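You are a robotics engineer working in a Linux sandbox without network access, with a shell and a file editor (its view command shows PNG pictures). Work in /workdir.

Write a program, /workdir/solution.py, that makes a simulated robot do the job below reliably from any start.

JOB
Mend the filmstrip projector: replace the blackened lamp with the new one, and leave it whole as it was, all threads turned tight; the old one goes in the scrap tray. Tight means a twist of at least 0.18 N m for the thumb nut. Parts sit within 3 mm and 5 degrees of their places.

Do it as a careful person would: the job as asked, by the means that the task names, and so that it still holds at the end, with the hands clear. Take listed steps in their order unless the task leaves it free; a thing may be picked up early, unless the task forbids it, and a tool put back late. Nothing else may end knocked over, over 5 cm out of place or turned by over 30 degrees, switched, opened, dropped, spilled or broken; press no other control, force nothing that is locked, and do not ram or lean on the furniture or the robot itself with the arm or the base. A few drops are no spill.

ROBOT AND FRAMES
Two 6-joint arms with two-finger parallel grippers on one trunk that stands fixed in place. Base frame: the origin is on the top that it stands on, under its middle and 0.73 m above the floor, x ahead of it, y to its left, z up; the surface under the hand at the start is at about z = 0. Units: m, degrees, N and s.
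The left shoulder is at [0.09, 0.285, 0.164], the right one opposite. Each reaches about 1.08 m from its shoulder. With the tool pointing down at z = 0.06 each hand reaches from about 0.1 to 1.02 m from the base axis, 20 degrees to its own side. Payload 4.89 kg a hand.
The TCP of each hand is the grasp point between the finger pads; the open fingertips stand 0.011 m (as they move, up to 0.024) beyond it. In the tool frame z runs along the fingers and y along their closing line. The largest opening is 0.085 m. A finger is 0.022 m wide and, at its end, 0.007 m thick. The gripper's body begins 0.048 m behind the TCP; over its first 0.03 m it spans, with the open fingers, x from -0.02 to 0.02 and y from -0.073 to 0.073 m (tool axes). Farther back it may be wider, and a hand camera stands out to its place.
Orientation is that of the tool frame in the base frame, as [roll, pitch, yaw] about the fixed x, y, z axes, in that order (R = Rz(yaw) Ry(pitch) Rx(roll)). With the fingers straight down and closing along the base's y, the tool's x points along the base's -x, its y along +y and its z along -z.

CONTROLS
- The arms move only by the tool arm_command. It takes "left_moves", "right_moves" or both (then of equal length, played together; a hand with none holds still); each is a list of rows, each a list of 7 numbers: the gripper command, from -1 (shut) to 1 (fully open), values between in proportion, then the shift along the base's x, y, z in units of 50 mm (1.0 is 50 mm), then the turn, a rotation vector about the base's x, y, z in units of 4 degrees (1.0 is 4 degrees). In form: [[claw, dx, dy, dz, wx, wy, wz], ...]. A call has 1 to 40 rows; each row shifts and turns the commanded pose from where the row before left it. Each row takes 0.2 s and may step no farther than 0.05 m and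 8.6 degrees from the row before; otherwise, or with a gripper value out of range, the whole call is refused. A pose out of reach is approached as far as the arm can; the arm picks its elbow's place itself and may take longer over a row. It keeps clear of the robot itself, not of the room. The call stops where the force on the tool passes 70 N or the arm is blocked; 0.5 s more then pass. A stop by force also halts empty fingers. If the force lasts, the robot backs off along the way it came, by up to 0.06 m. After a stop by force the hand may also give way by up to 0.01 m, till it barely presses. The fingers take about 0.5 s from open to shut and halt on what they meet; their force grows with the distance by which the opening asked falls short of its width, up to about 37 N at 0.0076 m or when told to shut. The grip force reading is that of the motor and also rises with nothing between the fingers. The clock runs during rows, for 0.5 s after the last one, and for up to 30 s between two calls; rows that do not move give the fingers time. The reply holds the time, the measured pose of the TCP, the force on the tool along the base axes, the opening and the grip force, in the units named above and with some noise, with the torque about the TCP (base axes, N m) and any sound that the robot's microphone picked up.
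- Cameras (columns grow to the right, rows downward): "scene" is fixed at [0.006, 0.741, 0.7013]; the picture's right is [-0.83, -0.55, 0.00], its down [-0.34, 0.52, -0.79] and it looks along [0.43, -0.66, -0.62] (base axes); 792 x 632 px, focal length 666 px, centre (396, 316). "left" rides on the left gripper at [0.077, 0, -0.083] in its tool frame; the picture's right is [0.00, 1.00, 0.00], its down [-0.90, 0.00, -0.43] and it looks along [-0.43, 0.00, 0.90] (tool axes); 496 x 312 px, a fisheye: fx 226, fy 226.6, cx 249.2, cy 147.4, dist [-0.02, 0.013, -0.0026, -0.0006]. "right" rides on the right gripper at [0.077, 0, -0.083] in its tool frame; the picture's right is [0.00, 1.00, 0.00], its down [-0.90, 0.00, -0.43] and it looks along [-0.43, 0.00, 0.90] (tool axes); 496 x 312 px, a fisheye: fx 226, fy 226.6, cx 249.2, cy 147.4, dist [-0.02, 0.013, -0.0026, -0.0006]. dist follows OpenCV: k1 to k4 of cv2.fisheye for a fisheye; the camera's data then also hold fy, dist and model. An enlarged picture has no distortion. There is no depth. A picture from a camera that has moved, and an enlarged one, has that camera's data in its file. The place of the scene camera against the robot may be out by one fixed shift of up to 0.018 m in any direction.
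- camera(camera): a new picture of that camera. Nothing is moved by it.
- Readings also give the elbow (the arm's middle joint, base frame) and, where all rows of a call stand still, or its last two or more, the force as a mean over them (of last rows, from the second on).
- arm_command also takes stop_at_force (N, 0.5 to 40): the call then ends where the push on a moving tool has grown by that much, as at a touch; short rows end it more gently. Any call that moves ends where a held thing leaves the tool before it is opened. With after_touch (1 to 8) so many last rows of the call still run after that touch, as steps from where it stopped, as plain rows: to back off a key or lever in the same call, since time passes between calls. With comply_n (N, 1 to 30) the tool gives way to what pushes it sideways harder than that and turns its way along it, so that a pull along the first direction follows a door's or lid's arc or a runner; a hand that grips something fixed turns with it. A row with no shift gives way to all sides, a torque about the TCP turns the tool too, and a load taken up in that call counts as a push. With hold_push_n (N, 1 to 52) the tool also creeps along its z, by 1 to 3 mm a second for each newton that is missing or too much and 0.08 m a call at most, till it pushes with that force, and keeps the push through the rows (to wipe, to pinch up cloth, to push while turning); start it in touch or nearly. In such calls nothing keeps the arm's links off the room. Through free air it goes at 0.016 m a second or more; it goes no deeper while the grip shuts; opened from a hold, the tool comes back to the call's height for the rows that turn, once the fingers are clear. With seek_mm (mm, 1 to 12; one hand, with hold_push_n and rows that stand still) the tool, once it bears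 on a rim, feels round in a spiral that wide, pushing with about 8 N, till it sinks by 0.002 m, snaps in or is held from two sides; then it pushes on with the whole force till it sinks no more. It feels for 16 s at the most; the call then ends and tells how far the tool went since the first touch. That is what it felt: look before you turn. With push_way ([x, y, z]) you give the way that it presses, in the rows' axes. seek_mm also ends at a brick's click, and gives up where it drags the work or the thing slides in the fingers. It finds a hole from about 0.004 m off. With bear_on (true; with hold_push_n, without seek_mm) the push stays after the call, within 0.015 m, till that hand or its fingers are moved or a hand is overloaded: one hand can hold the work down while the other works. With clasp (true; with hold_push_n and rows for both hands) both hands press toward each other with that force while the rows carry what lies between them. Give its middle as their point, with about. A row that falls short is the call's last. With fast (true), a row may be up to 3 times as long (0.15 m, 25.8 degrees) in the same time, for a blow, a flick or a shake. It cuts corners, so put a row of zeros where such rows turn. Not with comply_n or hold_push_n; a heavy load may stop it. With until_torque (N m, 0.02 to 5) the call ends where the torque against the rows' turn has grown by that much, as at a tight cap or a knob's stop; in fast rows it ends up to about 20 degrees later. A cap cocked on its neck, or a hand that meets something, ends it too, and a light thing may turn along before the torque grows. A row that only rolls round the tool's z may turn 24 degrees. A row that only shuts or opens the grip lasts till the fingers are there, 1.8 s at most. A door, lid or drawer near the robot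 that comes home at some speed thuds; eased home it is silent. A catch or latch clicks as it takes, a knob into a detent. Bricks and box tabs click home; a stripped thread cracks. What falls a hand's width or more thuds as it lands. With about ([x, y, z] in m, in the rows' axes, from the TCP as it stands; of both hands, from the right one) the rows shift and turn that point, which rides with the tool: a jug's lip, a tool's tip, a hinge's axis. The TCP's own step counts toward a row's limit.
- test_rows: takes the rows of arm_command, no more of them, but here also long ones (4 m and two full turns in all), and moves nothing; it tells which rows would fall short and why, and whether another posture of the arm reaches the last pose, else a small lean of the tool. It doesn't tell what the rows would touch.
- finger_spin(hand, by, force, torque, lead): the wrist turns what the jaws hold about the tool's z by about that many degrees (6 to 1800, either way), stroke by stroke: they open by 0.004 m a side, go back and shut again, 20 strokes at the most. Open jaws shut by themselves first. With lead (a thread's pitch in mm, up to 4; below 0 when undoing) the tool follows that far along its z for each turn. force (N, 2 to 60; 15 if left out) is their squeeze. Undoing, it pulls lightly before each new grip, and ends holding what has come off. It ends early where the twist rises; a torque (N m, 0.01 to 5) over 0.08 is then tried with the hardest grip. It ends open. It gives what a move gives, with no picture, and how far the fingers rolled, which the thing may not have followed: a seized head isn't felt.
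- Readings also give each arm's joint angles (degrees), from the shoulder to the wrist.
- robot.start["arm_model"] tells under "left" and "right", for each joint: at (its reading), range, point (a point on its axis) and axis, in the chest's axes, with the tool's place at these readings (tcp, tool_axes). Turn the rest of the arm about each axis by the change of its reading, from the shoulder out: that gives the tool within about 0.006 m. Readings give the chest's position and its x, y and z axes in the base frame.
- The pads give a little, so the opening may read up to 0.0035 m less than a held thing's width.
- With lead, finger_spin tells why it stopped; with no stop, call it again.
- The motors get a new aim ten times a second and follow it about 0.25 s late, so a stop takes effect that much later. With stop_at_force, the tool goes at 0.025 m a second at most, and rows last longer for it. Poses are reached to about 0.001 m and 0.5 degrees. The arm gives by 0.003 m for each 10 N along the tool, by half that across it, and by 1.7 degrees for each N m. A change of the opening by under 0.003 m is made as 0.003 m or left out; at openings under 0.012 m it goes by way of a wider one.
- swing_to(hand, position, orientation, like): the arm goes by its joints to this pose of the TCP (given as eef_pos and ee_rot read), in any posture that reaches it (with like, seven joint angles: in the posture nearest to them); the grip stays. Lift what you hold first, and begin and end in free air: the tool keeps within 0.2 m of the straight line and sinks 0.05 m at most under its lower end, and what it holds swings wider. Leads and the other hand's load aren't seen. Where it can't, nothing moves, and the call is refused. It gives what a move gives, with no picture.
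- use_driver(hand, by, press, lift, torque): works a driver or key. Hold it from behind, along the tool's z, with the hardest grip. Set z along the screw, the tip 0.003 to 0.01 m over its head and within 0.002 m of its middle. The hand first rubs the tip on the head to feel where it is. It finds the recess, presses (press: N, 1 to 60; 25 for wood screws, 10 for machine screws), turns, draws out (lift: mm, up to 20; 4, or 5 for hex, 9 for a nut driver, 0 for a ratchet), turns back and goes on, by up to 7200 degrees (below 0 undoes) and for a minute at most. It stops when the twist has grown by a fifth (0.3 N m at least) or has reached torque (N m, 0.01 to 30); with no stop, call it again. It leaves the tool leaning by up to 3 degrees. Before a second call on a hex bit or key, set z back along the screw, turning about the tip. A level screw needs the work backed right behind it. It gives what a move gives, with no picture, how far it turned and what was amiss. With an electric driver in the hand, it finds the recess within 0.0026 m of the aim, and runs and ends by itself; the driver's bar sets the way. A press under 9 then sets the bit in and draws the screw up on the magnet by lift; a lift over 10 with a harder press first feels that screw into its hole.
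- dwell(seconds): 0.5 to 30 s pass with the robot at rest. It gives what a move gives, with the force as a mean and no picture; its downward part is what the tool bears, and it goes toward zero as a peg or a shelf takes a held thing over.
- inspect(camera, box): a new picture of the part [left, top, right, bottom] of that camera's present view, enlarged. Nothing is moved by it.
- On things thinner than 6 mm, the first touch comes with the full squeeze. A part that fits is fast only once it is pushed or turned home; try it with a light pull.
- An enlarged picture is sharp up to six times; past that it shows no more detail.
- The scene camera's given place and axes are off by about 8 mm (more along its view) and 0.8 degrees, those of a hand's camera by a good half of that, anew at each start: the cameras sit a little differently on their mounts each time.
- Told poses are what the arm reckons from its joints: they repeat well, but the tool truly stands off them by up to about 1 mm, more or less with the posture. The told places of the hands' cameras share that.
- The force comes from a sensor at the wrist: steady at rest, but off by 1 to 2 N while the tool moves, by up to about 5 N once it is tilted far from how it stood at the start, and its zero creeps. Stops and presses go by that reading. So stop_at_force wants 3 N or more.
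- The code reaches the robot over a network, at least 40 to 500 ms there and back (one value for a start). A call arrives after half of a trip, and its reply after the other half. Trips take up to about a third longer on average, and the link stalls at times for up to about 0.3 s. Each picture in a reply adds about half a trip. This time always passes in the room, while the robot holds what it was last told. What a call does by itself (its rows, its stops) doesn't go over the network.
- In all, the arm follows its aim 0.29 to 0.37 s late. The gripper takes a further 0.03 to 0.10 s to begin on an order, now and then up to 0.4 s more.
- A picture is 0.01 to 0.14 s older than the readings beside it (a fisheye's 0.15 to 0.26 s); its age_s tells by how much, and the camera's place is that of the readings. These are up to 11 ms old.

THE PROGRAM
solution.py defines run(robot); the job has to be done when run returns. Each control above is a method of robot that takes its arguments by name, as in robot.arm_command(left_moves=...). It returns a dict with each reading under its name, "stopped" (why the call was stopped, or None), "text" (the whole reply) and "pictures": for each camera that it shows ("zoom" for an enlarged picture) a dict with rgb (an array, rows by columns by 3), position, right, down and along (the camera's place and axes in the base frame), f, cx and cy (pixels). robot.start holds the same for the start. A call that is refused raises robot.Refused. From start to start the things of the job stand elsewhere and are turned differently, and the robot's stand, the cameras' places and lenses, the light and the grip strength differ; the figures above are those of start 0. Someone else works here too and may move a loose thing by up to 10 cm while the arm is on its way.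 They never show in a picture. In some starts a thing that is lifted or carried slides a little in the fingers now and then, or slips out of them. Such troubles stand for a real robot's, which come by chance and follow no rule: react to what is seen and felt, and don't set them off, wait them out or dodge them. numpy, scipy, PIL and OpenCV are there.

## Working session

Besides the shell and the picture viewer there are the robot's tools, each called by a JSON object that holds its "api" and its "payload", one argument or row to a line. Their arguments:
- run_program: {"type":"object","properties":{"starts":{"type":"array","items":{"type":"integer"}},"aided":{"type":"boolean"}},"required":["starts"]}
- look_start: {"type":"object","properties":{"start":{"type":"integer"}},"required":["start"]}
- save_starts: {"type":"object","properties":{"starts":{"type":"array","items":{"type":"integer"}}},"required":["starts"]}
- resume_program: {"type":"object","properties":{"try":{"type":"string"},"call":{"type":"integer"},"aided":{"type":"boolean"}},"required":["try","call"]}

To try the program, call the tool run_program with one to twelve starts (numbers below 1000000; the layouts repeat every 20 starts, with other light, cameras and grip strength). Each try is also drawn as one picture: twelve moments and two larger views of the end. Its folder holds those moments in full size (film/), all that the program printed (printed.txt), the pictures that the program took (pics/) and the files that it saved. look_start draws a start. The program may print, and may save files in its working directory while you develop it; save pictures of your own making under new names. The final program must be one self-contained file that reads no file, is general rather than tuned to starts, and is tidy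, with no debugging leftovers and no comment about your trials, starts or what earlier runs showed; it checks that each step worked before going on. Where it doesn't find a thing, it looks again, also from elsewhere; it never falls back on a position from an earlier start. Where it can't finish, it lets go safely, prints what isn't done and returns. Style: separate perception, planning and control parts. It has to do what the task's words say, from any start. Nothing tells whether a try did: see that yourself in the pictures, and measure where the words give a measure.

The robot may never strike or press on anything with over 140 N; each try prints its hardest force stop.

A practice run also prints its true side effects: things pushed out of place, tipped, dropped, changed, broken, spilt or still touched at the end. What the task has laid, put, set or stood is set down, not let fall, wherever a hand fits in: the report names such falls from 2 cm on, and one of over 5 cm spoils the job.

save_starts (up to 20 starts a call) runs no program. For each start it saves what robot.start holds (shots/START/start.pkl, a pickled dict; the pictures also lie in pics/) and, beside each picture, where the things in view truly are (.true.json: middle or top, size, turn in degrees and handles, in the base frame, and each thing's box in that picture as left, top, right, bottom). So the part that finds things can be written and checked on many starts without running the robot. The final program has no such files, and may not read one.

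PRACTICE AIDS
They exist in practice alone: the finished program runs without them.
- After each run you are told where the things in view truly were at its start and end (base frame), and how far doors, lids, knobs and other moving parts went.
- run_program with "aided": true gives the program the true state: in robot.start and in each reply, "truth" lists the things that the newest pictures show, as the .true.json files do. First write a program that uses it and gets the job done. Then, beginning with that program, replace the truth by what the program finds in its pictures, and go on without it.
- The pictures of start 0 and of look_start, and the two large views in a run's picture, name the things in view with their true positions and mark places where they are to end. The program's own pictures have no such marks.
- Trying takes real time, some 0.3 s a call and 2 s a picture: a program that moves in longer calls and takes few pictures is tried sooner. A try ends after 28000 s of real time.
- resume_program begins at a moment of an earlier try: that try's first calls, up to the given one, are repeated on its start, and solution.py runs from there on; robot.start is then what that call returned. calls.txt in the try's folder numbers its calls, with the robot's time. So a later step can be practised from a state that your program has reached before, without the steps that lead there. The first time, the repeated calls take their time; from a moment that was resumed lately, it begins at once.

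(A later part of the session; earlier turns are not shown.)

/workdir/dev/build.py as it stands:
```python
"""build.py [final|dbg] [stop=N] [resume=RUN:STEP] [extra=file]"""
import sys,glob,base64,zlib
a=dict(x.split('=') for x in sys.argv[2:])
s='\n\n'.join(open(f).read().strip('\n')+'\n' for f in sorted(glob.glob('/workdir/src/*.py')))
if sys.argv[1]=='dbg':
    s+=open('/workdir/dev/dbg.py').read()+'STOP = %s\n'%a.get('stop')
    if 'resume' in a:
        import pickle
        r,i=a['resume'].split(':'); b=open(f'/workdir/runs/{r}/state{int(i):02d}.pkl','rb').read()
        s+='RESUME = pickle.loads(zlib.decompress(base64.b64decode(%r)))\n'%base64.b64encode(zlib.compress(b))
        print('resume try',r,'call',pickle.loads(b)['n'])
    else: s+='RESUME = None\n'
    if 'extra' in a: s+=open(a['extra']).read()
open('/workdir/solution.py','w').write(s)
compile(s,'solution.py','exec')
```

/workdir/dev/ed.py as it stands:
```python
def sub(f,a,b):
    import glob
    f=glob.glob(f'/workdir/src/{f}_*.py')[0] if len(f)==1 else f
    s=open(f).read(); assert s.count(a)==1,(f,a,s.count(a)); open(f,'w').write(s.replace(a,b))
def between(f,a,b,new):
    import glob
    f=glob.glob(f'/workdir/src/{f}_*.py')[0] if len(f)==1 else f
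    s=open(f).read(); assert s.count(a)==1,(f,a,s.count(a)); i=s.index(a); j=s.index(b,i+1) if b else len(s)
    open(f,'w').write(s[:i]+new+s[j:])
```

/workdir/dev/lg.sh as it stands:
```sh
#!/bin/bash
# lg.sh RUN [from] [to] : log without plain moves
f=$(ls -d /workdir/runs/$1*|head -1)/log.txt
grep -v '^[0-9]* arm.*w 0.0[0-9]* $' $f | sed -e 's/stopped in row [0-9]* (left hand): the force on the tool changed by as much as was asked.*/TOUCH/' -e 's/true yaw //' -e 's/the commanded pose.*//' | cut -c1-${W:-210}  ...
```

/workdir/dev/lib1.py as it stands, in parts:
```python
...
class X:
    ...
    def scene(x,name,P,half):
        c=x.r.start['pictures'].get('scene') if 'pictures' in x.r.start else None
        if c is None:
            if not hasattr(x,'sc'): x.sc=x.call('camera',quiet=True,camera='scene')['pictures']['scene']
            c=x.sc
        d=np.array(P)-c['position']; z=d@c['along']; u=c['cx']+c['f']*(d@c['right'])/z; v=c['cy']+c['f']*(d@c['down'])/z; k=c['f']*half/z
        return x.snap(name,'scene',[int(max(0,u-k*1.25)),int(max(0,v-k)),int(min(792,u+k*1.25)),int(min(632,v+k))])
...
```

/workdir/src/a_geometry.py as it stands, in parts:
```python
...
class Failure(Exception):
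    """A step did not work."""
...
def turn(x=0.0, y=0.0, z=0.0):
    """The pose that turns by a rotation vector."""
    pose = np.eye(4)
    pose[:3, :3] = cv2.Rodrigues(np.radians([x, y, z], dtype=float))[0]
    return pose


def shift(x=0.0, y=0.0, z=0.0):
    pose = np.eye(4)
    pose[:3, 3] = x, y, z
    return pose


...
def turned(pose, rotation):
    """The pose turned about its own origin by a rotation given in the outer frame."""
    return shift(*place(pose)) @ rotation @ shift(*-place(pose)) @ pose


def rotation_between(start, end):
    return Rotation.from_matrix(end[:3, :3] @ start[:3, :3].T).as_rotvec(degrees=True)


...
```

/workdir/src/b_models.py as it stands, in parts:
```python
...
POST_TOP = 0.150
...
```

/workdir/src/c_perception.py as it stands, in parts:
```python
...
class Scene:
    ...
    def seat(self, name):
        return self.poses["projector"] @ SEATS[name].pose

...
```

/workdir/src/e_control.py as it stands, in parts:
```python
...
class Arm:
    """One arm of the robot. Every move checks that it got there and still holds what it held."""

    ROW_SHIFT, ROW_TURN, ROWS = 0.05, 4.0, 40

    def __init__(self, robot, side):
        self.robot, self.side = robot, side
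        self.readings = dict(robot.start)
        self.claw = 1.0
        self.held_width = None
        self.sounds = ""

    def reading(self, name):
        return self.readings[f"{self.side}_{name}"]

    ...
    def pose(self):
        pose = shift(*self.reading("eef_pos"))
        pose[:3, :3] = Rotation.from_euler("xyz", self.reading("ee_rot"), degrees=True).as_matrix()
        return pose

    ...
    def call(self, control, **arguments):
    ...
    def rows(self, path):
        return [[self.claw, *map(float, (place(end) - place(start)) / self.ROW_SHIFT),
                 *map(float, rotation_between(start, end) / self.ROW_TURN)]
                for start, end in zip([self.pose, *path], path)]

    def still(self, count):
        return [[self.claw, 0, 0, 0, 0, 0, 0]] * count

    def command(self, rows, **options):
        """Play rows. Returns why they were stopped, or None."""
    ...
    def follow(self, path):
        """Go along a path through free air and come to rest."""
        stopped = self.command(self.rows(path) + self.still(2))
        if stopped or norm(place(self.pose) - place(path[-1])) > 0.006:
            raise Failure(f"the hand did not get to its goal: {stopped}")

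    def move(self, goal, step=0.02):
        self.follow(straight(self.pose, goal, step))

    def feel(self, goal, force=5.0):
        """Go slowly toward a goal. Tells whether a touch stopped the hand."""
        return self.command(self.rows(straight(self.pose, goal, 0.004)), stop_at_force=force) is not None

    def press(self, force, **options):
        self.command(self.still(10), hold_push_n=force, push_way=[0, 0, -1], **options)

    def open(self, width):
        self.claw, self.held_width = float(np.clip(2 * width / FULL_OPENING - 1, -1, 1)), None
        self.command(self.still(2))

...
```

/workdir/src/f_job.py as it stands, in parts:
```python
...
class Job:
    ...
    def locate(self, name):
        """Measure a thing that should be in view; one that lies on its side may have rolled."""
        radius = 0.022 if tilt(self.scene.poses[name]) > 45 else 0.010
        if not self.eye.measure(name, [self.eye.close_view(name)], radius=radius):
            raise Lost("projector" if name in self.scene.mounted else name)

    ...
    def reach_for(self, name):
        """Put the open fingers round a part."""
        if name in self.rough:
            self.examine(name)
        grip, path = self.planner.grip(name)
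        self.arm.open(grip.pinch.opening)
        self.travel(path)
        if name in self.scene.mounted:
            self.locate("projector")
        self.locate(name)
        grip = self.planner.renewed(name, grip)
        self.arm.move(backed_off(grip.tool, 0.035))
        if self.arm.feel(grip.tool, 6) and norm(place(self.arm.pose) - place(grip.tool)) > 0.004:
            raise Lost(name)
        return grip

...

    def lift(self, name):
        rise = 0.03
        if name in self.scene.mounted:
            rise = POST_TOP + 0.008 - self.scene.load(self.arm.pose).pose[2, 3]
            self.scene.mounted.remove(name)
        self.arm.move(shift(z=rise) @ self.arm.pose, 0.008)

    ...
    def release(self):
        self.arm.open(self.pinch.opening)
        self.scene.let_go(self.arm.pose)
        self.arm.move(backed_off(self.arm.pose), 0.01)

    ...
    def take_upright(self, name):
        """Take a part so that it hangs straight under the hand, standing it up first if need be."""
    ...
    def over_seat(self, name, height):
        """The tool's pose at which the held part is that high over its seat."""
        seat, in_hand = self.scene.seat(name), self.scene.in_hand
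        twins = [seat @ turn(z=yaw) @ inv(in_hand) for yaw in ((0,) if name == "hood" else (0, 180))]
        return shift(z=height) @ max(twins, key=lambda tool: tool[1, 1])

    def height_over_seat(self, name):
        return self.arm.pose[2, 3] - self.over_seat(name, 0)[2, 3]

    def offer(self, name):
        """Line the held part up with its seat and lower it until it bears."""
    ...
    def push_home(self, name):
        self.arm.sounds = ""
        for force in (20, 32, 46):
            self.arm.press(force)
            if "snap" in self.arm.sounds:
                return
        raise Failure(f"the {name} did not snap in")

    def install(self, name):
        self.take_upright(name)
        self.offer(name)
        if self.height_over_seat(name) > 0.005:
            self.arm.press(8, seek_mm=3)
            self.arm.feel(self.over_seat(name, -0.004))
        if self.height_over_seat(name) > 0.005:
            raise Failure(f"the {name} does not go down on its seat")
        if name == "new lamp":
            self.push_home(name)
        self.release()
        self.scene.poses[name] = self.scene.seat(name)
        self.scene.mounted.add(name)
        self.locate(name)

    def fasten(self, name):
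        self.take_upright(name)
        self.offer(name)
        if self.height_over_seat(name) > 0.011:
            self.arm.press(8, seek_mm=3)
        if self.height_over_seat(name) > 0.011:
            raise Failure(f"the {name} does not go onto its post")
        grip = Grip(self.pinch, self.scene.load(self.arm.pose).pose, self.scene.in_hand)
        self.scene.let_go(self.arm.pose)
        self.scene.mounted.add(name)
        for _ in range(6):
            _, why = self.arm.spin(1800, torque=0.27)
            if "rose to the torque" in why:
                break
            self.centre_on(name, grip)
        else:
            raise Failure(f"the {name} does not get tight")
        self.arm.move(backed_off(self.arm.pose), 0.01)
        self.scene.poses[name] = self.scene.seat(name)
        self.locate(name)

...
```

{"api": "resume_program", "payload": {
  "try": "016_start2",
  "call": 184,
  "aided": true
}}

```text
start 2: the program ran to its end; ended at 938 s after 220 calls; force stops 0; side effects: none; picture: runs/017_start2/film.png
truly, at the start (base frame, m): filmstrip projector middle [0.33, 0.065, 0.075], turned -90.0 degrees; lamp hood middle [0.33, 0.12, 0.082], turned -90.0 degrees; new lamp middle [0.292, -0.143, 0.023], turned 153.0 degrees; thumb nut middle [0.288, 0.12, 0.141], turned -90.0 degrees; thumb nut middle [0.372, 0.12, 0.141], turned -90.0 degrees; scrap tray top [0.44, -0.173, 0.004], turned -61.0 degrees; projector leaflet middle [0.576, 0.149, 0.133], turned -98.0 degrees; scrap tray middle [0.44, -0.173, 0.011], turned -61.0 degrees; lamp holder middle [0.294, -0.185, 0.011], turned -113.0 degrees
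truly, at the end (base frame, m): filmstrip projector middle [0.327, 0.077, 0.075], turned -89.0 degrees; lamp chimney middle [0.279, 0.224, 0.038], turned -90.0 degrees; brass clamp bar middle [0.343, 0.32, 0.009], turned -90.0 degrees; lamp hood middle [0.167, 0.016, 0.052], turned -90.0 degrees; new lamp middle [0.326, 0.132, 0.073], turned 135.0 degrees; thumb nut middle [0.183, 0.144, 0.007], turned -15.0 degrees; thumb nut middle [0.376, 0.209, 0.007], turned 165.0 degrees; blackened lamp middle [0.442, -0.174, 0.035], turned -90.0 degrees; scrap tray top [0.44, -0.173, 0.004], turned -61.0 degrees; projector leaflet middle [0.576, 0.149, 0.133], turned -98.0 degrees; lamp holder middle [0.294, -0.185, 0.011], turned -113.0 degrees; scrap tray middle [0.44, -0.173, 0.011], turned -61.0 degrees
Trying to fit the new lamp: the hand did not get to its goal: None.
Trying to fit the new lamp: the hand did not get to its goal: None.
Trying to fit the new lamp: the hand did not get to its goal: None.
Trying to fit the new lamp: the hand did not get to its goal: None.
Trying to fit the new lamp: the hand did not get to its goal: None.
Not done: fit the new lamp; fit the chimney; fit the clamp bar; fit the hood; screw the first nut tight; screw the second nut tight; check the work
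```

```bash
cd /workdir && dev/lg.sh 017 1 34; grep -n -A32 '^== 11' runs/017_start2/log.txt | sed -n '8,40p' | cut -c1-260
```

```text
== 8 take the clamp bar off after call 184 cpu 1
   measure 189 projector True sup 0.55 (329.9 120.2 0.2) yaw -0.2 tilt 0.1 moved [-0.4  0.1  0.1] ERR [-0.2  0.1  0.2] -90.0 tilt 0 0.4s
   measure 190 clamp bar True sup 0.70 (330.5 120.2 112.2) yaw -0.1 tilt 0.0 moved [ 0.5  0.1 -0. ] ERR [0.5 0.1 0.2] -90.0 tilt 0 0.1s
192 arm 619.0 l [0.3302, 0.1199, 0.1433] [179.9, 0.1, -179.9] F [-0.8, -0.2, 0.8] w 0.0338 {'stop_at_force': 6}
   load 195 clamp bar True sup 0.58 moved [-0.1  0.1 -0.7] [-0.  -0.3  0.2] ERR [0.2 0.2 1. ] -90.0 tilt 0 0.1s
   load 200 clamp bar True sup 0.61 moved [-0.  -0.   0.1] [ 0.  0. -0.] ERR [0.5 0.  0.3] -90.0 tilt 0 0.1s
202 arm 631.6 l [0.3441, 0.3196, 0.0314] [180.0, 0.0, -179.9] F [0.6, -0.2, 0.0] w 0.0141 {'stop_at_force': 4} TOUCH
   measure 205 clamp bar True sup 0.65 (344.4 319.8 0.0) yaw 0.0 tilt 0.1 moved [-0.1  0.2  0. ] ERR [ 1.4 -0.2 -1. ] -90.0 tilt 0 0.1s
== 9 take the chimney off after call 205 cpu 2
   measure 210 projector True sup 0.55 (329.7 120.1 0.2) yaw -0.1 tilt 0.1 moved [-0.3 -0.1  0. ] ERR [-0.4 -0.   0.2] -90.0 tilt 0 0.4s
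   measure 211 chimney True sup 0.74 (330.1 120.1 36.2) yaw -1.9 tilt 0.1 moved [0.3 0.1 0. ] ERR [0.1 0.  0.2] -90.0 tilt 0 0.1s
213 arm 645.8 l [0.3309, 0.1192, 0.118] [-179.9, -0.1, -179.9] F [0.6, -0.4, -0.1] w 0.0623 {'stop_at_force': 6}
   load 216 chimney True sup 0.62 moved [ 0.3  0.  -0.2] [-0.2  0.2 -0. ] ERR [0.8 0.1 0.9] -90.0 tilt 0 0.1s
   load 221 chimney True sup 0.76 moved [ 0.  0. -0.] [-0.1 -0.   0. ] ERR [ 0.8 -0.7  0.9] -90.0 tilt 0 0.1s
223 arm 660.6 l [0.2808, 0.224, 0.0827] [-179.7, 0.3, -179.9] F [0.3, 0.1, 1.3] w 0.0441 {'stop_at_force': 4} TOUCH
   measure 226 chimney True sup 0.79 (280.2 224.7 -0.0) yaw -1.8 tilt 0.4 moved [ 0.1  0.3 -0. ] ERR [ 1.2  0.4 -0. ] -90.0 tilt 0 0.1s
== 10 put the old lamp in the scrap tray after call 226 cpu 3
   measure 232 projector True sup 0.55 (329.6 119.8 0.2) yaw -0.1 tilt 0.1 moved [-0.1 -0.2  0. ] ERR [-0.4 -0.2  0.2] -90.0 tilt 0 0.3s
   measure 233 old lamp True sup 0.47 (330.3 120.4 42.2) yaw 2.2 tilt 0.1 moved [0.6 0.6 0. ] ERR [0.4 0.3 0.2] -90.0 tilt 0 0.1s
235 arm 675.1 l [0.3306, 0.1206, 0.0977] [-179.8, -0.1, -179.9] F [0.2, -0.1, 0.3] w 0.0391 {'stop_at_force': 6}
237 arm 680.6 l [0.3311, 0.1209, 0.2135] [179.8, -0.3, -179.9] F [0.1, -0.3, -0.2] w 0.0247  heard: pop
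   load 238 old lamp True sup 0.50 moved [ 0.7  0.  -1.4] [ 0.  -1.6  0. ] ERR [-0.8  0.   2. ] -90.0 tilt 0 0.3s
   measure 243 tray True sup 0.48 (442.5 -174.6 0.1) yaw 118.6 tilt 0.0 moved [ 2.5 -0.5  0. ] ERR [ 2.5 -1.6 -0.9] -61.0 tilt 0 0.0s
   load 244 old lamp True sup 0.49 moved [ 0.1  0.  -0.2] [ 0.  -0.2  0. ] ERR [-0.2 -0.8  2.2] -90.0 tilt 1 0.3s
246 arm 690.6 l [0.4449, -0.1748, 0.0603] [180.0, -1.7, 179.6] F [0.4, -0.5, 1.1] w 0.0247 {'stop_at_force': 4} TOUCH
   measure 249 old lamp True sup 0.50 (442.9 -174.6 4.1) yaw -0.4 tilt 0.1 moved [0.4 0.2 0. ] ERR [ 0.8 -0.6  0.1] -90.0 tilt 0 0.1s
== 11 fit the new lamp after call 249 cpu 4
   measure 255 new lamp True sup 0.41 (214.8 -94.0 0.1) yaw -72.8 tilt 0.1 moved [-0.2  2.2  0.1] ERR [ 0.8 -0.   0.1] 131.0 tilt 0 0.1s
257 arm 705.3 l [0.2147, -0.0946, 0.0557] [-179.9, 0.4, -179.9] F [0.6, -0.2, 0.5] w 0.0395 {'stop_at_force': 6}
   load 260 new lamp True sup 0.54 moved [-0.1 -0.2 -0.2] [-0.  0.  0.] ERR [ 0.4 -0.2  0.1] 131.0 tilt 0 0.1s
   measure 264 projector True sup 0.52 (329.7 120.5 0.3) yaw -0.1 tilt 0.1 moved [0.  0.6 0. ] ERR [-0.4  0.3  0.1] -90.0 tilt 0 0.3s
   load 265 new lamp True sup 0.53 moved [-0.4  0.   0.4] [-0.1 -0.   0. ] ERR [ 1.1 -0.5 -0.6] 132.0 tilt 0 0.1s
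   measure 268 projector True sup 0.55 (329.7 120.4 0.3) yaw -0.1 tilt 0.1 moved [ 0.1 -0.1  0. ] ERR [-0.3  0.3  0.2] -90.0 tilt 0 0.4s
   load 269 new lamp True sup 0.55 moved [ 0.4 -0.  -0.4] [-0.1 -0.2  0. ] ERR [ 0.3 -0.6  0.4] 131.0 tilt 0 0.1s
64-258 arm 706.6 l [0.2146, -0.0946, 0.0559] [-180.0, -0.2, 179.7] F [0.8, -0.2, 2.8] w 0.0243 
65-259 arm 708.6 l [0.2144, -0.0942, 0.0858] [179.9, -0.2, 179.7] F [-0.2, -0.2, -0.1] w 0.0243 
66-   load 260 new lamp True sup 0.54 moved [-0.1 -0.2 -0.2] [-0.  0.  0.] ERR [ 0.4 -0.2  0.1] true yaw 131.0 tilt 0 0.1s
67-262 arm 713.4 l [0.3294, 0.1547, 0.2256] [-180.0, 0.2, -179.8] F [0.4, -0.5, 0.1] w 0.0243 
68-   measure 264 projector True sup 0.52 (329.7 120.5 0.3) yaw -0.1 tilt 0.1 moved [0.  0.6 0. ] ERR [-0.4  0.3  0.1] true yaw -90.0 tilt 0 0.3s
69-   load 265 new lamp True sup 0.53 moved [-0.4  0.   0.4] [-0.1 -0.   0. ] ERR [ 1.1 -0.5 -0.6] true yaw 132.0 tilt 0 0.1s
70-266 arm 716.0 l [0.3289, 0.1204, 0.2264] [-179.9, 0.2, 179.7] F [0.0, -0.1, 0.1] w 0.0243 
71-267 arm 717.5 l [0.3288, 0.1204, 0.2181] [-179.9, 0.2, 179.7] F [0.2, -0.4, 0.6] w 0.0243 
72-   measure 268 projector True sup 0.55 (329.7 120.4 0.3) yaw -0.1 tilt 0.1 moved [ 0.1 -0.1  0. ] ERR [-0.3  0.3  0.2] true yaw -90.0 tilt 0 0.4s
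73-   load 269 new lamp True sup 0.55 moved [ 0.4 -0.  -0.4] [-0.1 -0.2  0. ] ERR [ 0.3 -0.6  0.4] true yaw 131.0 tilt 0 0.1s
74-270 arm 724.7 l [0.3292, 0.1203, 0.1131] [180.0, 0.1, -179.8] F [-0.2, -0.1, 1.0] w 0.0243 {'stop_at_force': 5.0}
75-271 arm 726.0 l [0.3296, 0.1203, 0.1106] [-179.7, -0.3, -179.8] F [0.2, -0.3, 0.7] w 0.0243 
76-272 arm 727.8 l [0.33, 0.12, 0.0992] [179.9, -0.6, 179.7] F [0.9, -0.7, 0.7] w 0.0243 {'stop_at_force': 5.0} stopped in row 5 (left hand): the force on the tool changed by as much as was asked; the commanded pose now lies on the row's line, as far along as 
77-273 arm 730.5 l [0.3303, 0.1198, 0.0989] [180.0, -0.1, 179.7] F [-0.3, 0.1, 19.2] w 0.0243 {'hold_push_n': 20, 'push_way': [0, 0, -1]}
78-274 arm 733.2 l [0.33, 0.1201, 0.0982] [180.0, -0.2, 179.7] F [-5.2, 1.3, 30.5] w 0.0243 {'hold_push_n': 32, 'push_way': [0, 0, -1]} heard: snap
79-275 arm 735.0 l [0.3299, 0.1202, 0.0982] [180.0, -0.2, 179.7] F [0.7, -0.1, 0.1] w 0.0391 
80-276 arm 737.4 l [0.3292, 0.1211, 0.142] [180.0, -0.2, 179.7] F [-0.6, -0.2, 0.4] w 0.0391 
81-!! FAIL Failure the hand did not get to its goal: None ['install', 'release', 'move', 'follow']
82-277 arm 738.7 l [0.3292, 0.1211, 0.142] [180.0, -0.2, 179.7] F [-0.3, -0.4, 0.6] w 0.0513 
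83-278 arm 741.0 l [0.3292, 0.1209, 0.1972] [180.0, -0.2, 179.7] F [0.3, 0.0, 0.1] w 0.0513 
84-280 arm 744.7 l [0.3705, -0.0003, 0.3595] [179.8, -20.3, -180.0] F [-0.1, -0.2, -0.3] w 0.0513 
85-283 arm 746.9 l [0.3705, -0.0002, 0.3595] [179.7, -20.3, 179.9] F [0.0, -0.4, -0.3] w 0.0391 
86-284 arm 749.2 l [0.3298, 0.1201, 0.3594] [-179.6, 0.1, -179.8] F [0.1, 0.0, 0.3] w 0.0391 
87-286 arm 752.0 l [0.3296, 0.1203, 0.1543] [-180.0, -0.1, -179.8] F [0.0, -0.2, 0.4] w 0.0391 
88-   measure 287 new lamp True sup 0.53 (329.6 120.2 42.7) yaw -12.2 tilt 0.2 moved [-0.4  0.1  0.1] ERR [0.6 0.1 0.7] true yaw 131.0 tilt 0 0.1s
89-288 arm 754.0 l [0.3301, 0.1197, 0.1336] [179.7, 0.3, 179.7] F [0.2, 0.3, 0.5] w 0.0391 
```

```bash
cd /workdir && sed -n '89,150p' runs/017_start2/log.txt | cut -c1-215
```

```text
288 arm 754.0 l [0.3301, 0.1197, 0.1336] [179.7, 0.3, 179.7] F [0.2, 0.3, 0.5] w 0.0391 
289 arm 756.5 l [0.3301, 0.1201, 0.0982] [-180.0, -0.2, -179.8] F [0.5, -0.1, 0.7] w 0.0391 {'stop_at_force': 6}
290 arm 757.9 l [0.3301, 0.1201, 0.0983] [-180.0, -0.1, -179.8] F [0.2, 0.7, 1.1] w 0.0243 
291 arm 759.8 l [0.3303, 0.1199, 0.1283] [-180.0, -0.2, -179.8] F [0.8, 0.0, 0.3] w 0.0243  heard: pop
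   load 292 new lamp True sup 0.54 moved [-0.2 -0.2  0.4] [-0.1  0.1 -0. ] ERR [-0.  -0.3  0.1] true yaw 132.0 tilt 1 0.1s
294 arm 762.8 l [0.3297, 0.1553, 0.2262] [-179.8, 0.4, 179.8] F [0.2, 0.1, 0.7] w 0.0243 
   measure 296 projector True sup 0.55 (328.4 123.6 0.3) yaw 0.2 tilt 0.2 moved [-1.4  3.2  0. ] ERR [-0.4  0.3  0.1] true yaw -89.0 tilt 0 0.4s
   load 297 new lamp True sup 0.50 moved [ 0.7  0.4 -1.3] [-0.1 -1.8  0. ] ERR [-0.3 -0.4  1.3] true yaw 131.0 tilt 1 0.3s
298 arm 765.6 l [0.3301, 0.1232, 0.2249] [-179.4, -1.7, -179.6] F [0.0, 0.2, -0.1] w 0.0243 
299 arm 767.0 l [0.3298, 0.1234, 0.2171] [-179.9, -1.6, 179.9] F [0.8, 0.1, 0.1] w 0.0243 
   measure 300 projector True sup 0.54 (328.7 123.6 0.2) yaw 0.3 tilt 0.2 moved [ 0.3  0.1 -0.1] ERR [-0.1  0.4  0.1] true yaw -89.0 tilt 0 0.5s
   load 301 new lamp True sup 0.52 moved [ 0. -0. -0.] [-0.  -0.1 -0. ] ERR [-0.8 -0.1  1.6] true yaw 131.0 tilt 2 0.1s
302 arm 774.2 l [0.3303, 0.1234, 0.1118] [-179.9, -1.6, -179.6] F [0.8, 0.3, 0.2] w 0.0243 {'stop_at_force': 5.0}
303 arm 775.5 l [0.3304, 0.1235, 0.1098] [-179.5, -1.4, -179.6] F [0.4, -0.3, 0.3] w 0.0243 
304 arm 777.2 l [0.3305, 0.123, 0.0997] [-179.8, -1.6, -179.6] F [0.1, -0.8, 1.3] w 0.0243 {'stop_at_force': 5.0} stopped in row 5 (left hand): the force on the tool changed by as much as was asked; the commanded po
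305 arm 779.9 l [0.3298, 0.123, 0.0983] [-179.7, -1.5, -179.6] F [-4.8, 2.2, 20.6] w 0.0243 {'hold_push_n': 20, 'push_way': [0, 0, -1]} heard: snap
306 arm 782.1 l [0.3296, 0.1231, 0.0983] [-179.6, -1.4, -179.6] F [0.0, -0.4, 0.5] w 0.0391 
307 arm 784.4 l [0.3312, 0.1245, 0.1465] [-179.7, -1.8, -179.6] F [0.4, -0.1, -0.5] w 0.0391 
!! FAIL Failure the hand did not get to its goal: None ['install', 'release', 'move', 'follow']
308 arm 785.8 l [0.3312, 0.1245, 0.1465] [-179.7, -1.8, -179.6] F [0.5, 0.0, -0.2] w 0.0513 
309 arm 788.1 l [0.333, 0.1248, 0.2014] [-179.7, -1.8, -179.6] F [0.1, -0.6, -0.3] w 0.0513 
311 arm 791.8 l [0.3701, 0.0001, 0.3601] [180.0, -20.0, -179.8] F [-0.5, 0.0, -0.4] w 0.0513 
314 arm 794.0 l [0.3701, 0.0002, 0.3601] [180.0, -20.0, -179.8] F [-0.4, 0.0, -0.4] w 0.0391 
315 arm 796.3 l [0.328, 0.123, 0.3597] [179.9, 0.1, 179.9] F [0.1, -0.3, 0.9] w 0.0391 
317 arm 799.2 l [0.328, 0.1226, 0.1547] [-179.9, 0.0, 179.9] F [-0.1, -0.6, 0.8] w 0.0391 
   measure 318 new lamp True sup 0.51 (328.7 123.0 43.6) yaw 5.2 tilt 0.2 moved [ 0.5 -0.1 -0. ] ERR [ 0.6 -0.   1.6] true yaw 132.0 tilt 0 0.1s
319 arm 801.1 l [0.3293, 0.1228, 0.1347] [-179.9, 0.0, 179.9] F [0.0, 0.0, 0.4] w 0.0391 
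320 arm 803.6 l [0.3275, 0.1231, 0.0998] [-179.9, 0.0, 179.9] F [0.1, -0.4, 0.9] w 0.0391 {'stop_at_force': 6}
321 arm 805.0 l [0.3277, 0.123, 0.0998] [179.8, -0.1, 179.9] F [0.2, -0.6, 0.7] w 0.0243 
322 arm 806.9 l [0.3278, 0.1229, 0.1293] [-180.0, 0.0, -179.9] F [0.2, 0.3, -0.4] w 0.0243  heard: pop
   load 323 new lamp True sup 0.51 moved [-0.4 -0.2  1.9] [-0.1  1.5  0. ] ERR [ 1.1 -0.2  0.2] true yaw 132.0 tilt 1 0.4s
325 arm 810.1 l [0.327, 0.1584, 0.2287] [179.7, 1.5, -179.6] F [0.0, -0.5, 0.2] w 0.0243 
   measure 327 projector True sup 0.55 (327.5 126.2 0.3) yaw 0.4 tilt 0.2 moved [-1.2  2.6  0. ] ERR [-0.1 -0.1  0.1] true yaw -89.0 tilt 0 0.4s
   load 328 new lamp True sup 0.51 moved [ 0.9  0.4 -1.6] [-0.1 -2.8 -0. ] ERR [-0.3 -0.1  1.3] true yaw 133.0 tilt 2 0.3s
329 arm 813.0 l [0.3269, 0.1256, 0.2267] [-179.6, -1.7, -179.5] F [-0.1, 0.7, -0.3] w 0.0243 
330 arm 814.4 l [0.3276, 0.1261, 0.2186] [-179.9, -1.3, -179.5] F [0.4, -0.2, 0.2] w 0.0243 
   measure 331 projector True sup 0.54 (328.0 125.8 0.3) yaw 0.3 tilt 0.2 moved [ 0.5 -0.3  0. ] ERR [ 0.3 -0.4  0.1] true yaw -89.0 tilt 0 0.5s
   load 332 new lamp True sup 0.52 moved [ 0.1  0.  -0.2] [-0.  0. -0.] ERR [-0.3 -0.6  1.3] true yaw 133.0 tilt 1 0.1s
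333 arm 821.4 l [0.3277, 0.1265, 0.1142] [179.7, -1.6, -180.0] F [0.4, -0.3, 1.2] w 0.0243 {'stop_at_force': 5.0}
334 arm 822.7 l [0.329, 0.1251, 0.1122] [-179.6, -1.7, -179.5] F [0.5, -0.1, 0.3] w 0.0243 
335 arm 823.9 l [0.329, 0.125, 0.1096] [-179.7, -1.8, -179.5] F [-0.1, 0.1, 0.1] w 0.0243 {'stop_at_force': 5.0} stopped in row 3 (left hand): the force on the tool changed by as much as was asked; the commanded pos
336 arm 830.0 l [0.3264, 0.1249, 0.1012] [179.9, -0.3, -179.4] F [0.0, 0.7, 1.9] w 0.0243 {'hold_push_n': 8, 'push_way': [0, 0, -1], 'seek_mm': 3} the left tool went since the first touch: [-0.0025, -0.0003, 0.0] st
337 arm 831.1 l [0.3267, 0.1248, 0.1012] [-180.0, -0.3, -179.5] F [0.3, 0.4, 0.9] w 0.0243 {'stop_at_force': 5.0} stopped in row 2 (left hand): the force on the tool changed by as much as was asked; the commanded po
338 arm 833.8 l [0.3275, 0.1246, 0.1007] [179.9, -0.7, -179.5] F [-2.1, 4.0, 19.6] w 0.0243 {'hold_push_n': 20, 'push_way': [0, 0, -1]}
339 arm 836.6 l [0.3271, 0.1253, 0.1001] [179.9, -0.6, -179.5] F [-4.8, 6.7, 31.0] w 0.0243 {'hold_push_n': 32, 'push_way': [0, 0, -1]} heard: snap
340 arm 838.8 l [0.3271, 0.1257, 0.1] [-179.8, -0.6, -179.5] F [-0.1, 0.4, 0.5] w 0.0388 
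341 arm 841.1 l [0.3272, 0.125, 0.1441] [179.9, -0.7, -179.5] F [0.0, 0.3, -0.1] w 0.0388 
!! FAIL Failure the hand did not get to its goal: None ['install', 'release', 'move', 'follow']
342 arm 842.4 l [0.3272, 0.125, 0.144] [179.9, -0.7, -179.5] F [-0.3, 0.3, -0.1] w 0.0509 
343 arm 844.8 l [0.3277, 0.125, 0.1989] [179.9, -0.7, -179.5] F [0.2, -0.5, -0.2] w 0.0509 
345 arm 848.4 l [0.3704, 0.0001, 0.3594] [-179.8, -20.0, 179.9] F [-0.3, 0.3, -0.8] w 0.0509 
348 arm 850.7 l [0.3703, 0.0001, 0.3594] [-179.8, -20.0, 179.9] F [-0.5, 0.1, -0.8] w 0.0388 
349 arm 853.0 l [0.327, 0.1259, 0.3598] [-180.0, 0.0, 180.0] F [0.1, -0.3, 0.5] w 0.0388 
351 arm 855.8 l [0.3271, 0.1254, 0.1552] [-180.0, -0.1, 179.9] F [0.1, 0.0, 0.7] w 0.0388 
   measure 352 new lamp True sup 0.45 (328.2 125.9 43.8) yaw 7.6 tilt 0.9 moved [0.6 0.  0.1] ERR [ 0.7 -0.2  1.8] true yaw 134.0 tilt 0 0.1s
353 arm 857.6 l [0.3274, 0.1253, 0.1348] [-180.0, -0.1, 179.9] F [0.0, -0.1, 0.6] w 0.0388 
354 arm 860.2 l [0.3274, 0.1253, 0.0997] [-180.0, -0.1, 179.9] F [0.1, 0.6, 0.1] w 0.0388 {'stop_at_force': 6}
355 arm 861.5 l [0.3273, 0.1256, 0.0999] [-180.0, -0.1, -179.6] F [0.0, 0.7, 0.2] w 0.0243 
356 arm 863.5 l [0.3272, 0.1259, 0.1298] [-180.0, -0.1, -179.6] F [0.1, -0.4, 0.1] w 0.0243  heard: pop
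   load 357 new lamp True sup 0.50 moved [-0.5 -0.2  1.9] [-0.1  1.8  0. ] ERR [ 1.3 -0.3 -0.2] true yaw 134.0 tilt 1 0.4s
359 arm 866.7 l [0.3268, 0.1602, 0.2289] [179.9, 1.1, -179.7] F [0.0, -0.2, 0.0] w 0.0243 
   measure 361 projector True sup 0.57 (326.8 128.8 0.3) yaw 0.5 tilt 0.3 moved [-1.3  3.  -0. ] ERR [ 0.3 -0.5  0.1] true yaw -89.0 tilt 0 0.4s
```

```bash
cd /workdir && cat > /tmp/x.py <<'EOF'
def run(robot):
    a = Arm(robot, 'left'); a.claw = -1
    print(robot.start['text'][-500:])
    def show(t): print(t, a.reading('eef_pos'), a.reading('contact_force'), a.sounds); a.sounds=''
    a.call('dwell', seconds=1.0); show('dwell')
    a.command(a.still(3)); show('still')
    a.command([[-1,0,0,0.002,0,0,0]]+a.still(3)); show('0.1mm')
    for i in range(16):
        a.command([[-1,0,0,0.04,0,0,0]]+a.still(3)); show('+2mm')
EOF
python dev/build.py dbg extra=/tmp/x.py; sed -n '272,275p' runs/017_start2/calls.txt
```

```text
272 727.8 s arm_command
273 730.5 s arm_command
274 733.2 s arm_command
275 735.0 s arm_command
```

{"api": "resume_program", "payload": {
  "try": "017_start2",
  "call": 274,
  "aided": true
}}

```text
start 2: the program ran to its end; ended at 762 s after 19 calls; force stops 0; side effects: pj lamp is still touched; picture: runs/018_start2/film.png
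truly, at the start (base frame, m): filmstrip projector middle [0.33, 0.065, 0.075], turned -90.0 degrees; lamp hood middle [0.33, 0.12, 0.082], turned -90.0 degrees; new lamp middle [0.292, -0.143, 0.023], turned 153.0 degrees; thumb nut middle [0.288, 0.12, 0.141], turned -90.0 degrees; thumb nut middle [0.372, 0.12, 0.141], turned -90.0 degrees; scrap tray top [0.44, -0.173, 0.004], turned -61.0 degrees; projector leaflet middle [0.576, 0.149, 0.133], turned -98.0 degrees; scrap tray middle [0.44, -0.173, 0.011], turned -61.0 degrees; lamp holder middle [0.294, -0.185, 0.011], turned -113.0 degrees
truly, at the end (base frame, m): filmstrip projector middle [0.329, 0.068, 0.075], turned -90.0 degrees; lamp chimney middle [0.279, 0.224, 0.038], turned -90.0 degrees; brass clamp bar middle [0.343, 0.32, 0.009], turned -90.0 degrees; lamp hood middle [0.167, 0.016, 0.052], turned -90.0 degrees; new lamp middle [0.328, 0.121, 0.094], turned 133.0 degrees; thumb nut middle [0.183, 0.144, 0.007], turned -15.0 degrees; thumb nut middle [0.376, 0.209, 0.007], turned 165.0 degrees; blackened lamp middle [0.442, -0.174, 0.035], turned -90.0 degrees; scrap tray top [0.44, -0.173, 0.004], turned -61.0 degrees; projector leaflet middle [0.576, 0.149, 0.133], turned -98.0 degrees; lamp holder middle [0.294, -0.185, 0.011], turned -113.0 degrees; scrap tray middle [0.44, -0.173, 0.011], turned -61.0 degrees
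4498]
right_ee_rot: [179.9, 0.0, -180.0]
right_contact_force: [-1.0, -0.2, 1.1]
right_mean force: [-1.11, -0.28, 1.08]
right_torque: [0.02, -0.13, -0.01]
right_grip_width: 0.0851
right_finger_force: 0.1
right_joint angles: [-19.1, -7.7, 0.0, 81.9, 74.1, 90.0, -19.1]
right_elbow: [0.0079, -0.395, 0.5849]
left joints allow a turn about the tool's z of: [200.0, -140.0]
chest position: [-0.0002, 0.0001, 0.1639]
chest axes: [[1.0, 0.0, 0.0003], [0.0, 1.0, 0.0001], [-0.0003, -0.0001, 1.0]]
heard: snap
dwell [0.33, 0.1202, 0.0979] [-5.3, 1.1, 30.4] 
still [0.33, 0.1202, 0.0978] [-5.2, 1.3, 30.6] 
0.1mm [0.33, 0.1202, 0.0978] [-5.1, 1.2, 30.4] 
+2mm [0.33, 0.1202, 0.0978] [-3.9, 0.4, 24.8] 
+2mm [0.33, 0.1203, 0.0978] [-2.4, -0.3, 19.5] 
+2mm [0.33, 0.1203, 0.0978] [-1.2, -1.2, 14.1] 
+2mm [0.33, 0.1203, 0.0978] [0.2, -2.3, 8.7] 
+2mm [0.33, 0.1203, 0.0978] [1.7, -3.0, 2.9] 
+2mm [0.33, 0.1203, 0.0978] [3.2, -4.0, -2.6] 
+2mm [0.33, 0.1204, 0.0978] [4.7, -4.7, -8.4] 
+2mm [0.3287, 0.1205, 0.0978] [2.0, -3.8, -12.4] 
+2mm [0.3283, 0.1208, 0.0986] [0.4, -4.5, -15.6] 
+2mm [0.3279, 0.1204, 0.0997] [-0.1, -3.8, -17.1] 
+2mm [0.3272, 0.1213, 0.1013] [0.3, -2.4, -18.3] 
+2mm [0.3291, 0.1207, 0.1045] [-0.6, -0.9, -19.1] 
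+2mm [0.3291, 0.1208, 0.113] [0.3, 0.6, 0.2] heard: pop
+2mm [0.3292, 0.1207, 0.1149] [0.3, 0.4, 0.6] 
+2mm [0.3293, 0.1207, 0.1168] [0.5, -0.1, 0.1] 
+2mm [0.3291, 0.1206, 0.1189] [-0.1, 0.2, -0.2]
```

```bash
cd /workdir && python - <<'EOF'
exec(open('dev/ed.py').read())
sub('e','''    def press(self, force, **options):
        self.command(self.still(10), hold_push_n=force, push_way=[0, 0, -1], **options)
''','''    def ease(self, rise):
        """Raise the hand's aim a little, whether or not the hand can follow."""
        self.command(self.rows([shift(z=rise) @ self.pose]) + self.still(2))

    def press(self, force, **options):
        """Push straight down, then take the push off."""
        self.command(self.still(10), hold_push_n=force, push_way=[0, 0, -1], **options)
        if self.force[2] > 4:
            self.ease(self.GIVE * self.force[2])
''')
sub('e','''    ROW_SHIFT, ROW_TURN, ROWS = 0.05, 4.0, 40
''','''    ROW_SHIFT, ROW_TURN, ROWS = 0.05, 4.0, 40
    GIVE = 0.0003
''')
sub('f','''        if name in self.scene.mounted:
            rise = POST_TOP''','''        if name in self.scene.mounted:
            if "lamp" in name.split():
                self.unplug()
            rise = POST_TOP''')
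sub('f','''    def lift(self, name):
''','''    def unplug(self):
        """Pull the held lamp out of its socket little by little, but don't lift the projector by it."""
        start, rest = self.arm.pose[2, 3], self.arm.force[2]
        for _ in range(20):
            self.arm.ease(0.002)
            risen, pull = self.arm.pose[2, 3] - start, rest - self.arm.force[2]
            if risen > 0.003 and pull < 3:
                return
            if risen > 0.015:
                break
        self.arm.ease(-risen - self.arm.GIVE * pull)
        self.release()
        raise Failure("the lamp does not come out of its socket")

    def lift(self, name):
''')
sub('f','''        self.arm.sounds = ""
        for force in (20, 32, 46):''','''        for force in (22, 34, 48):''')
between('f','    def install','    def fasten','''    def install(self, name):
        if name not in self.scene.mounted:
            self.take_upright(name)
            self.arm.sounds = ""
            self.offer(name)
            if self.height_over_seat(name) > 0.005:
                self.arm.press(8, seek_mm=3)
                self.arm.move(turned(self.arm.pose, turn(*rotation_between(self.arm.pose, self.over_seat(name, 0)))))
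                self.arm.feel(shift(z=-0.004 - self.height_over_seat(name)) @ self.arm.pose)
            if self.height_over_seat(name) > 0.005:
                raise Failure(f"the {name} does not go down on its seat")
            if name == "new lamp":
                self.push_home(name)
            self.scene.mounted.add(name)
            self.release()
            self.scene.poses[name] = self.scene.seat(name)
            self.locate(name)

''')
EOF
python dev/build.py dbg resume=017_start2:11
```

```text
resume try 017_start2 call 249
```

{"api": "resume_program", "payload": {
  "try": "017_start2",
  "call": 249,
  "aided": true
}}

```text
start 2: the program ran to its end; ended at 1242 s after 172 calls; force stops 0; side effects: none; picture: runs/019_start2/film.png
truly, at the start (base frame, m): filmstrip projector middle [0.33, 0.065, 0.075], turned -90.0 degrees; lamp hood middle [0.33, 0.12, 0.082], turned -90.0 degrees; new lamp middle [0.292, -0.143, 0.023], turned 153.0 degrees; thumb nut middle [0.288, 0.12, 0.141], turned -90.0 degrees; thumb nut middle [0.372, 0.12, 0.141], turned -90.0 degrees; scrap tray top [0.44, -0.173, 0.004], turned -61.0 degrees; projector leaflet middle [0.576, 0.149, 0.133], turned -98.0 degrees; scrap tray middle [0.44, -0.173, 0.011], turned -61.0 degrees; lamp holder middle [0.294, -0.185, 0.011], turned -113.0 degrees
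truly, at the end (base frame, m): filmstrip projector middle [0.329, 0.066, 0.075], turned -90.0 degrees; lamp hood middle [0.328, 0.121, 0.082], turned -89.0 degrees; thumb nut middle [0.286, 0.12, 0.141], turned -37.0 degrees; thumb nut middle [0.37, 0.121, 0.141], turned -121.0 degrees; blackened lamp middle [0.442, -0.174, 0.035], turned -90.0 degrees; scrap tray top [0.44, -0.173, 0.004], turned -61.0 degrees; projector leaflet middle [0.576, 0.149, 0.133], turned -98.0 degrees; scrap tray middle [0.44, -0.173, 0.011], turned -61.0 degrees; lamp holder middle [0.294, -0.185, 0.011], turned -113.0 degrees
The lamp is replaced and the projector is whole again.
```

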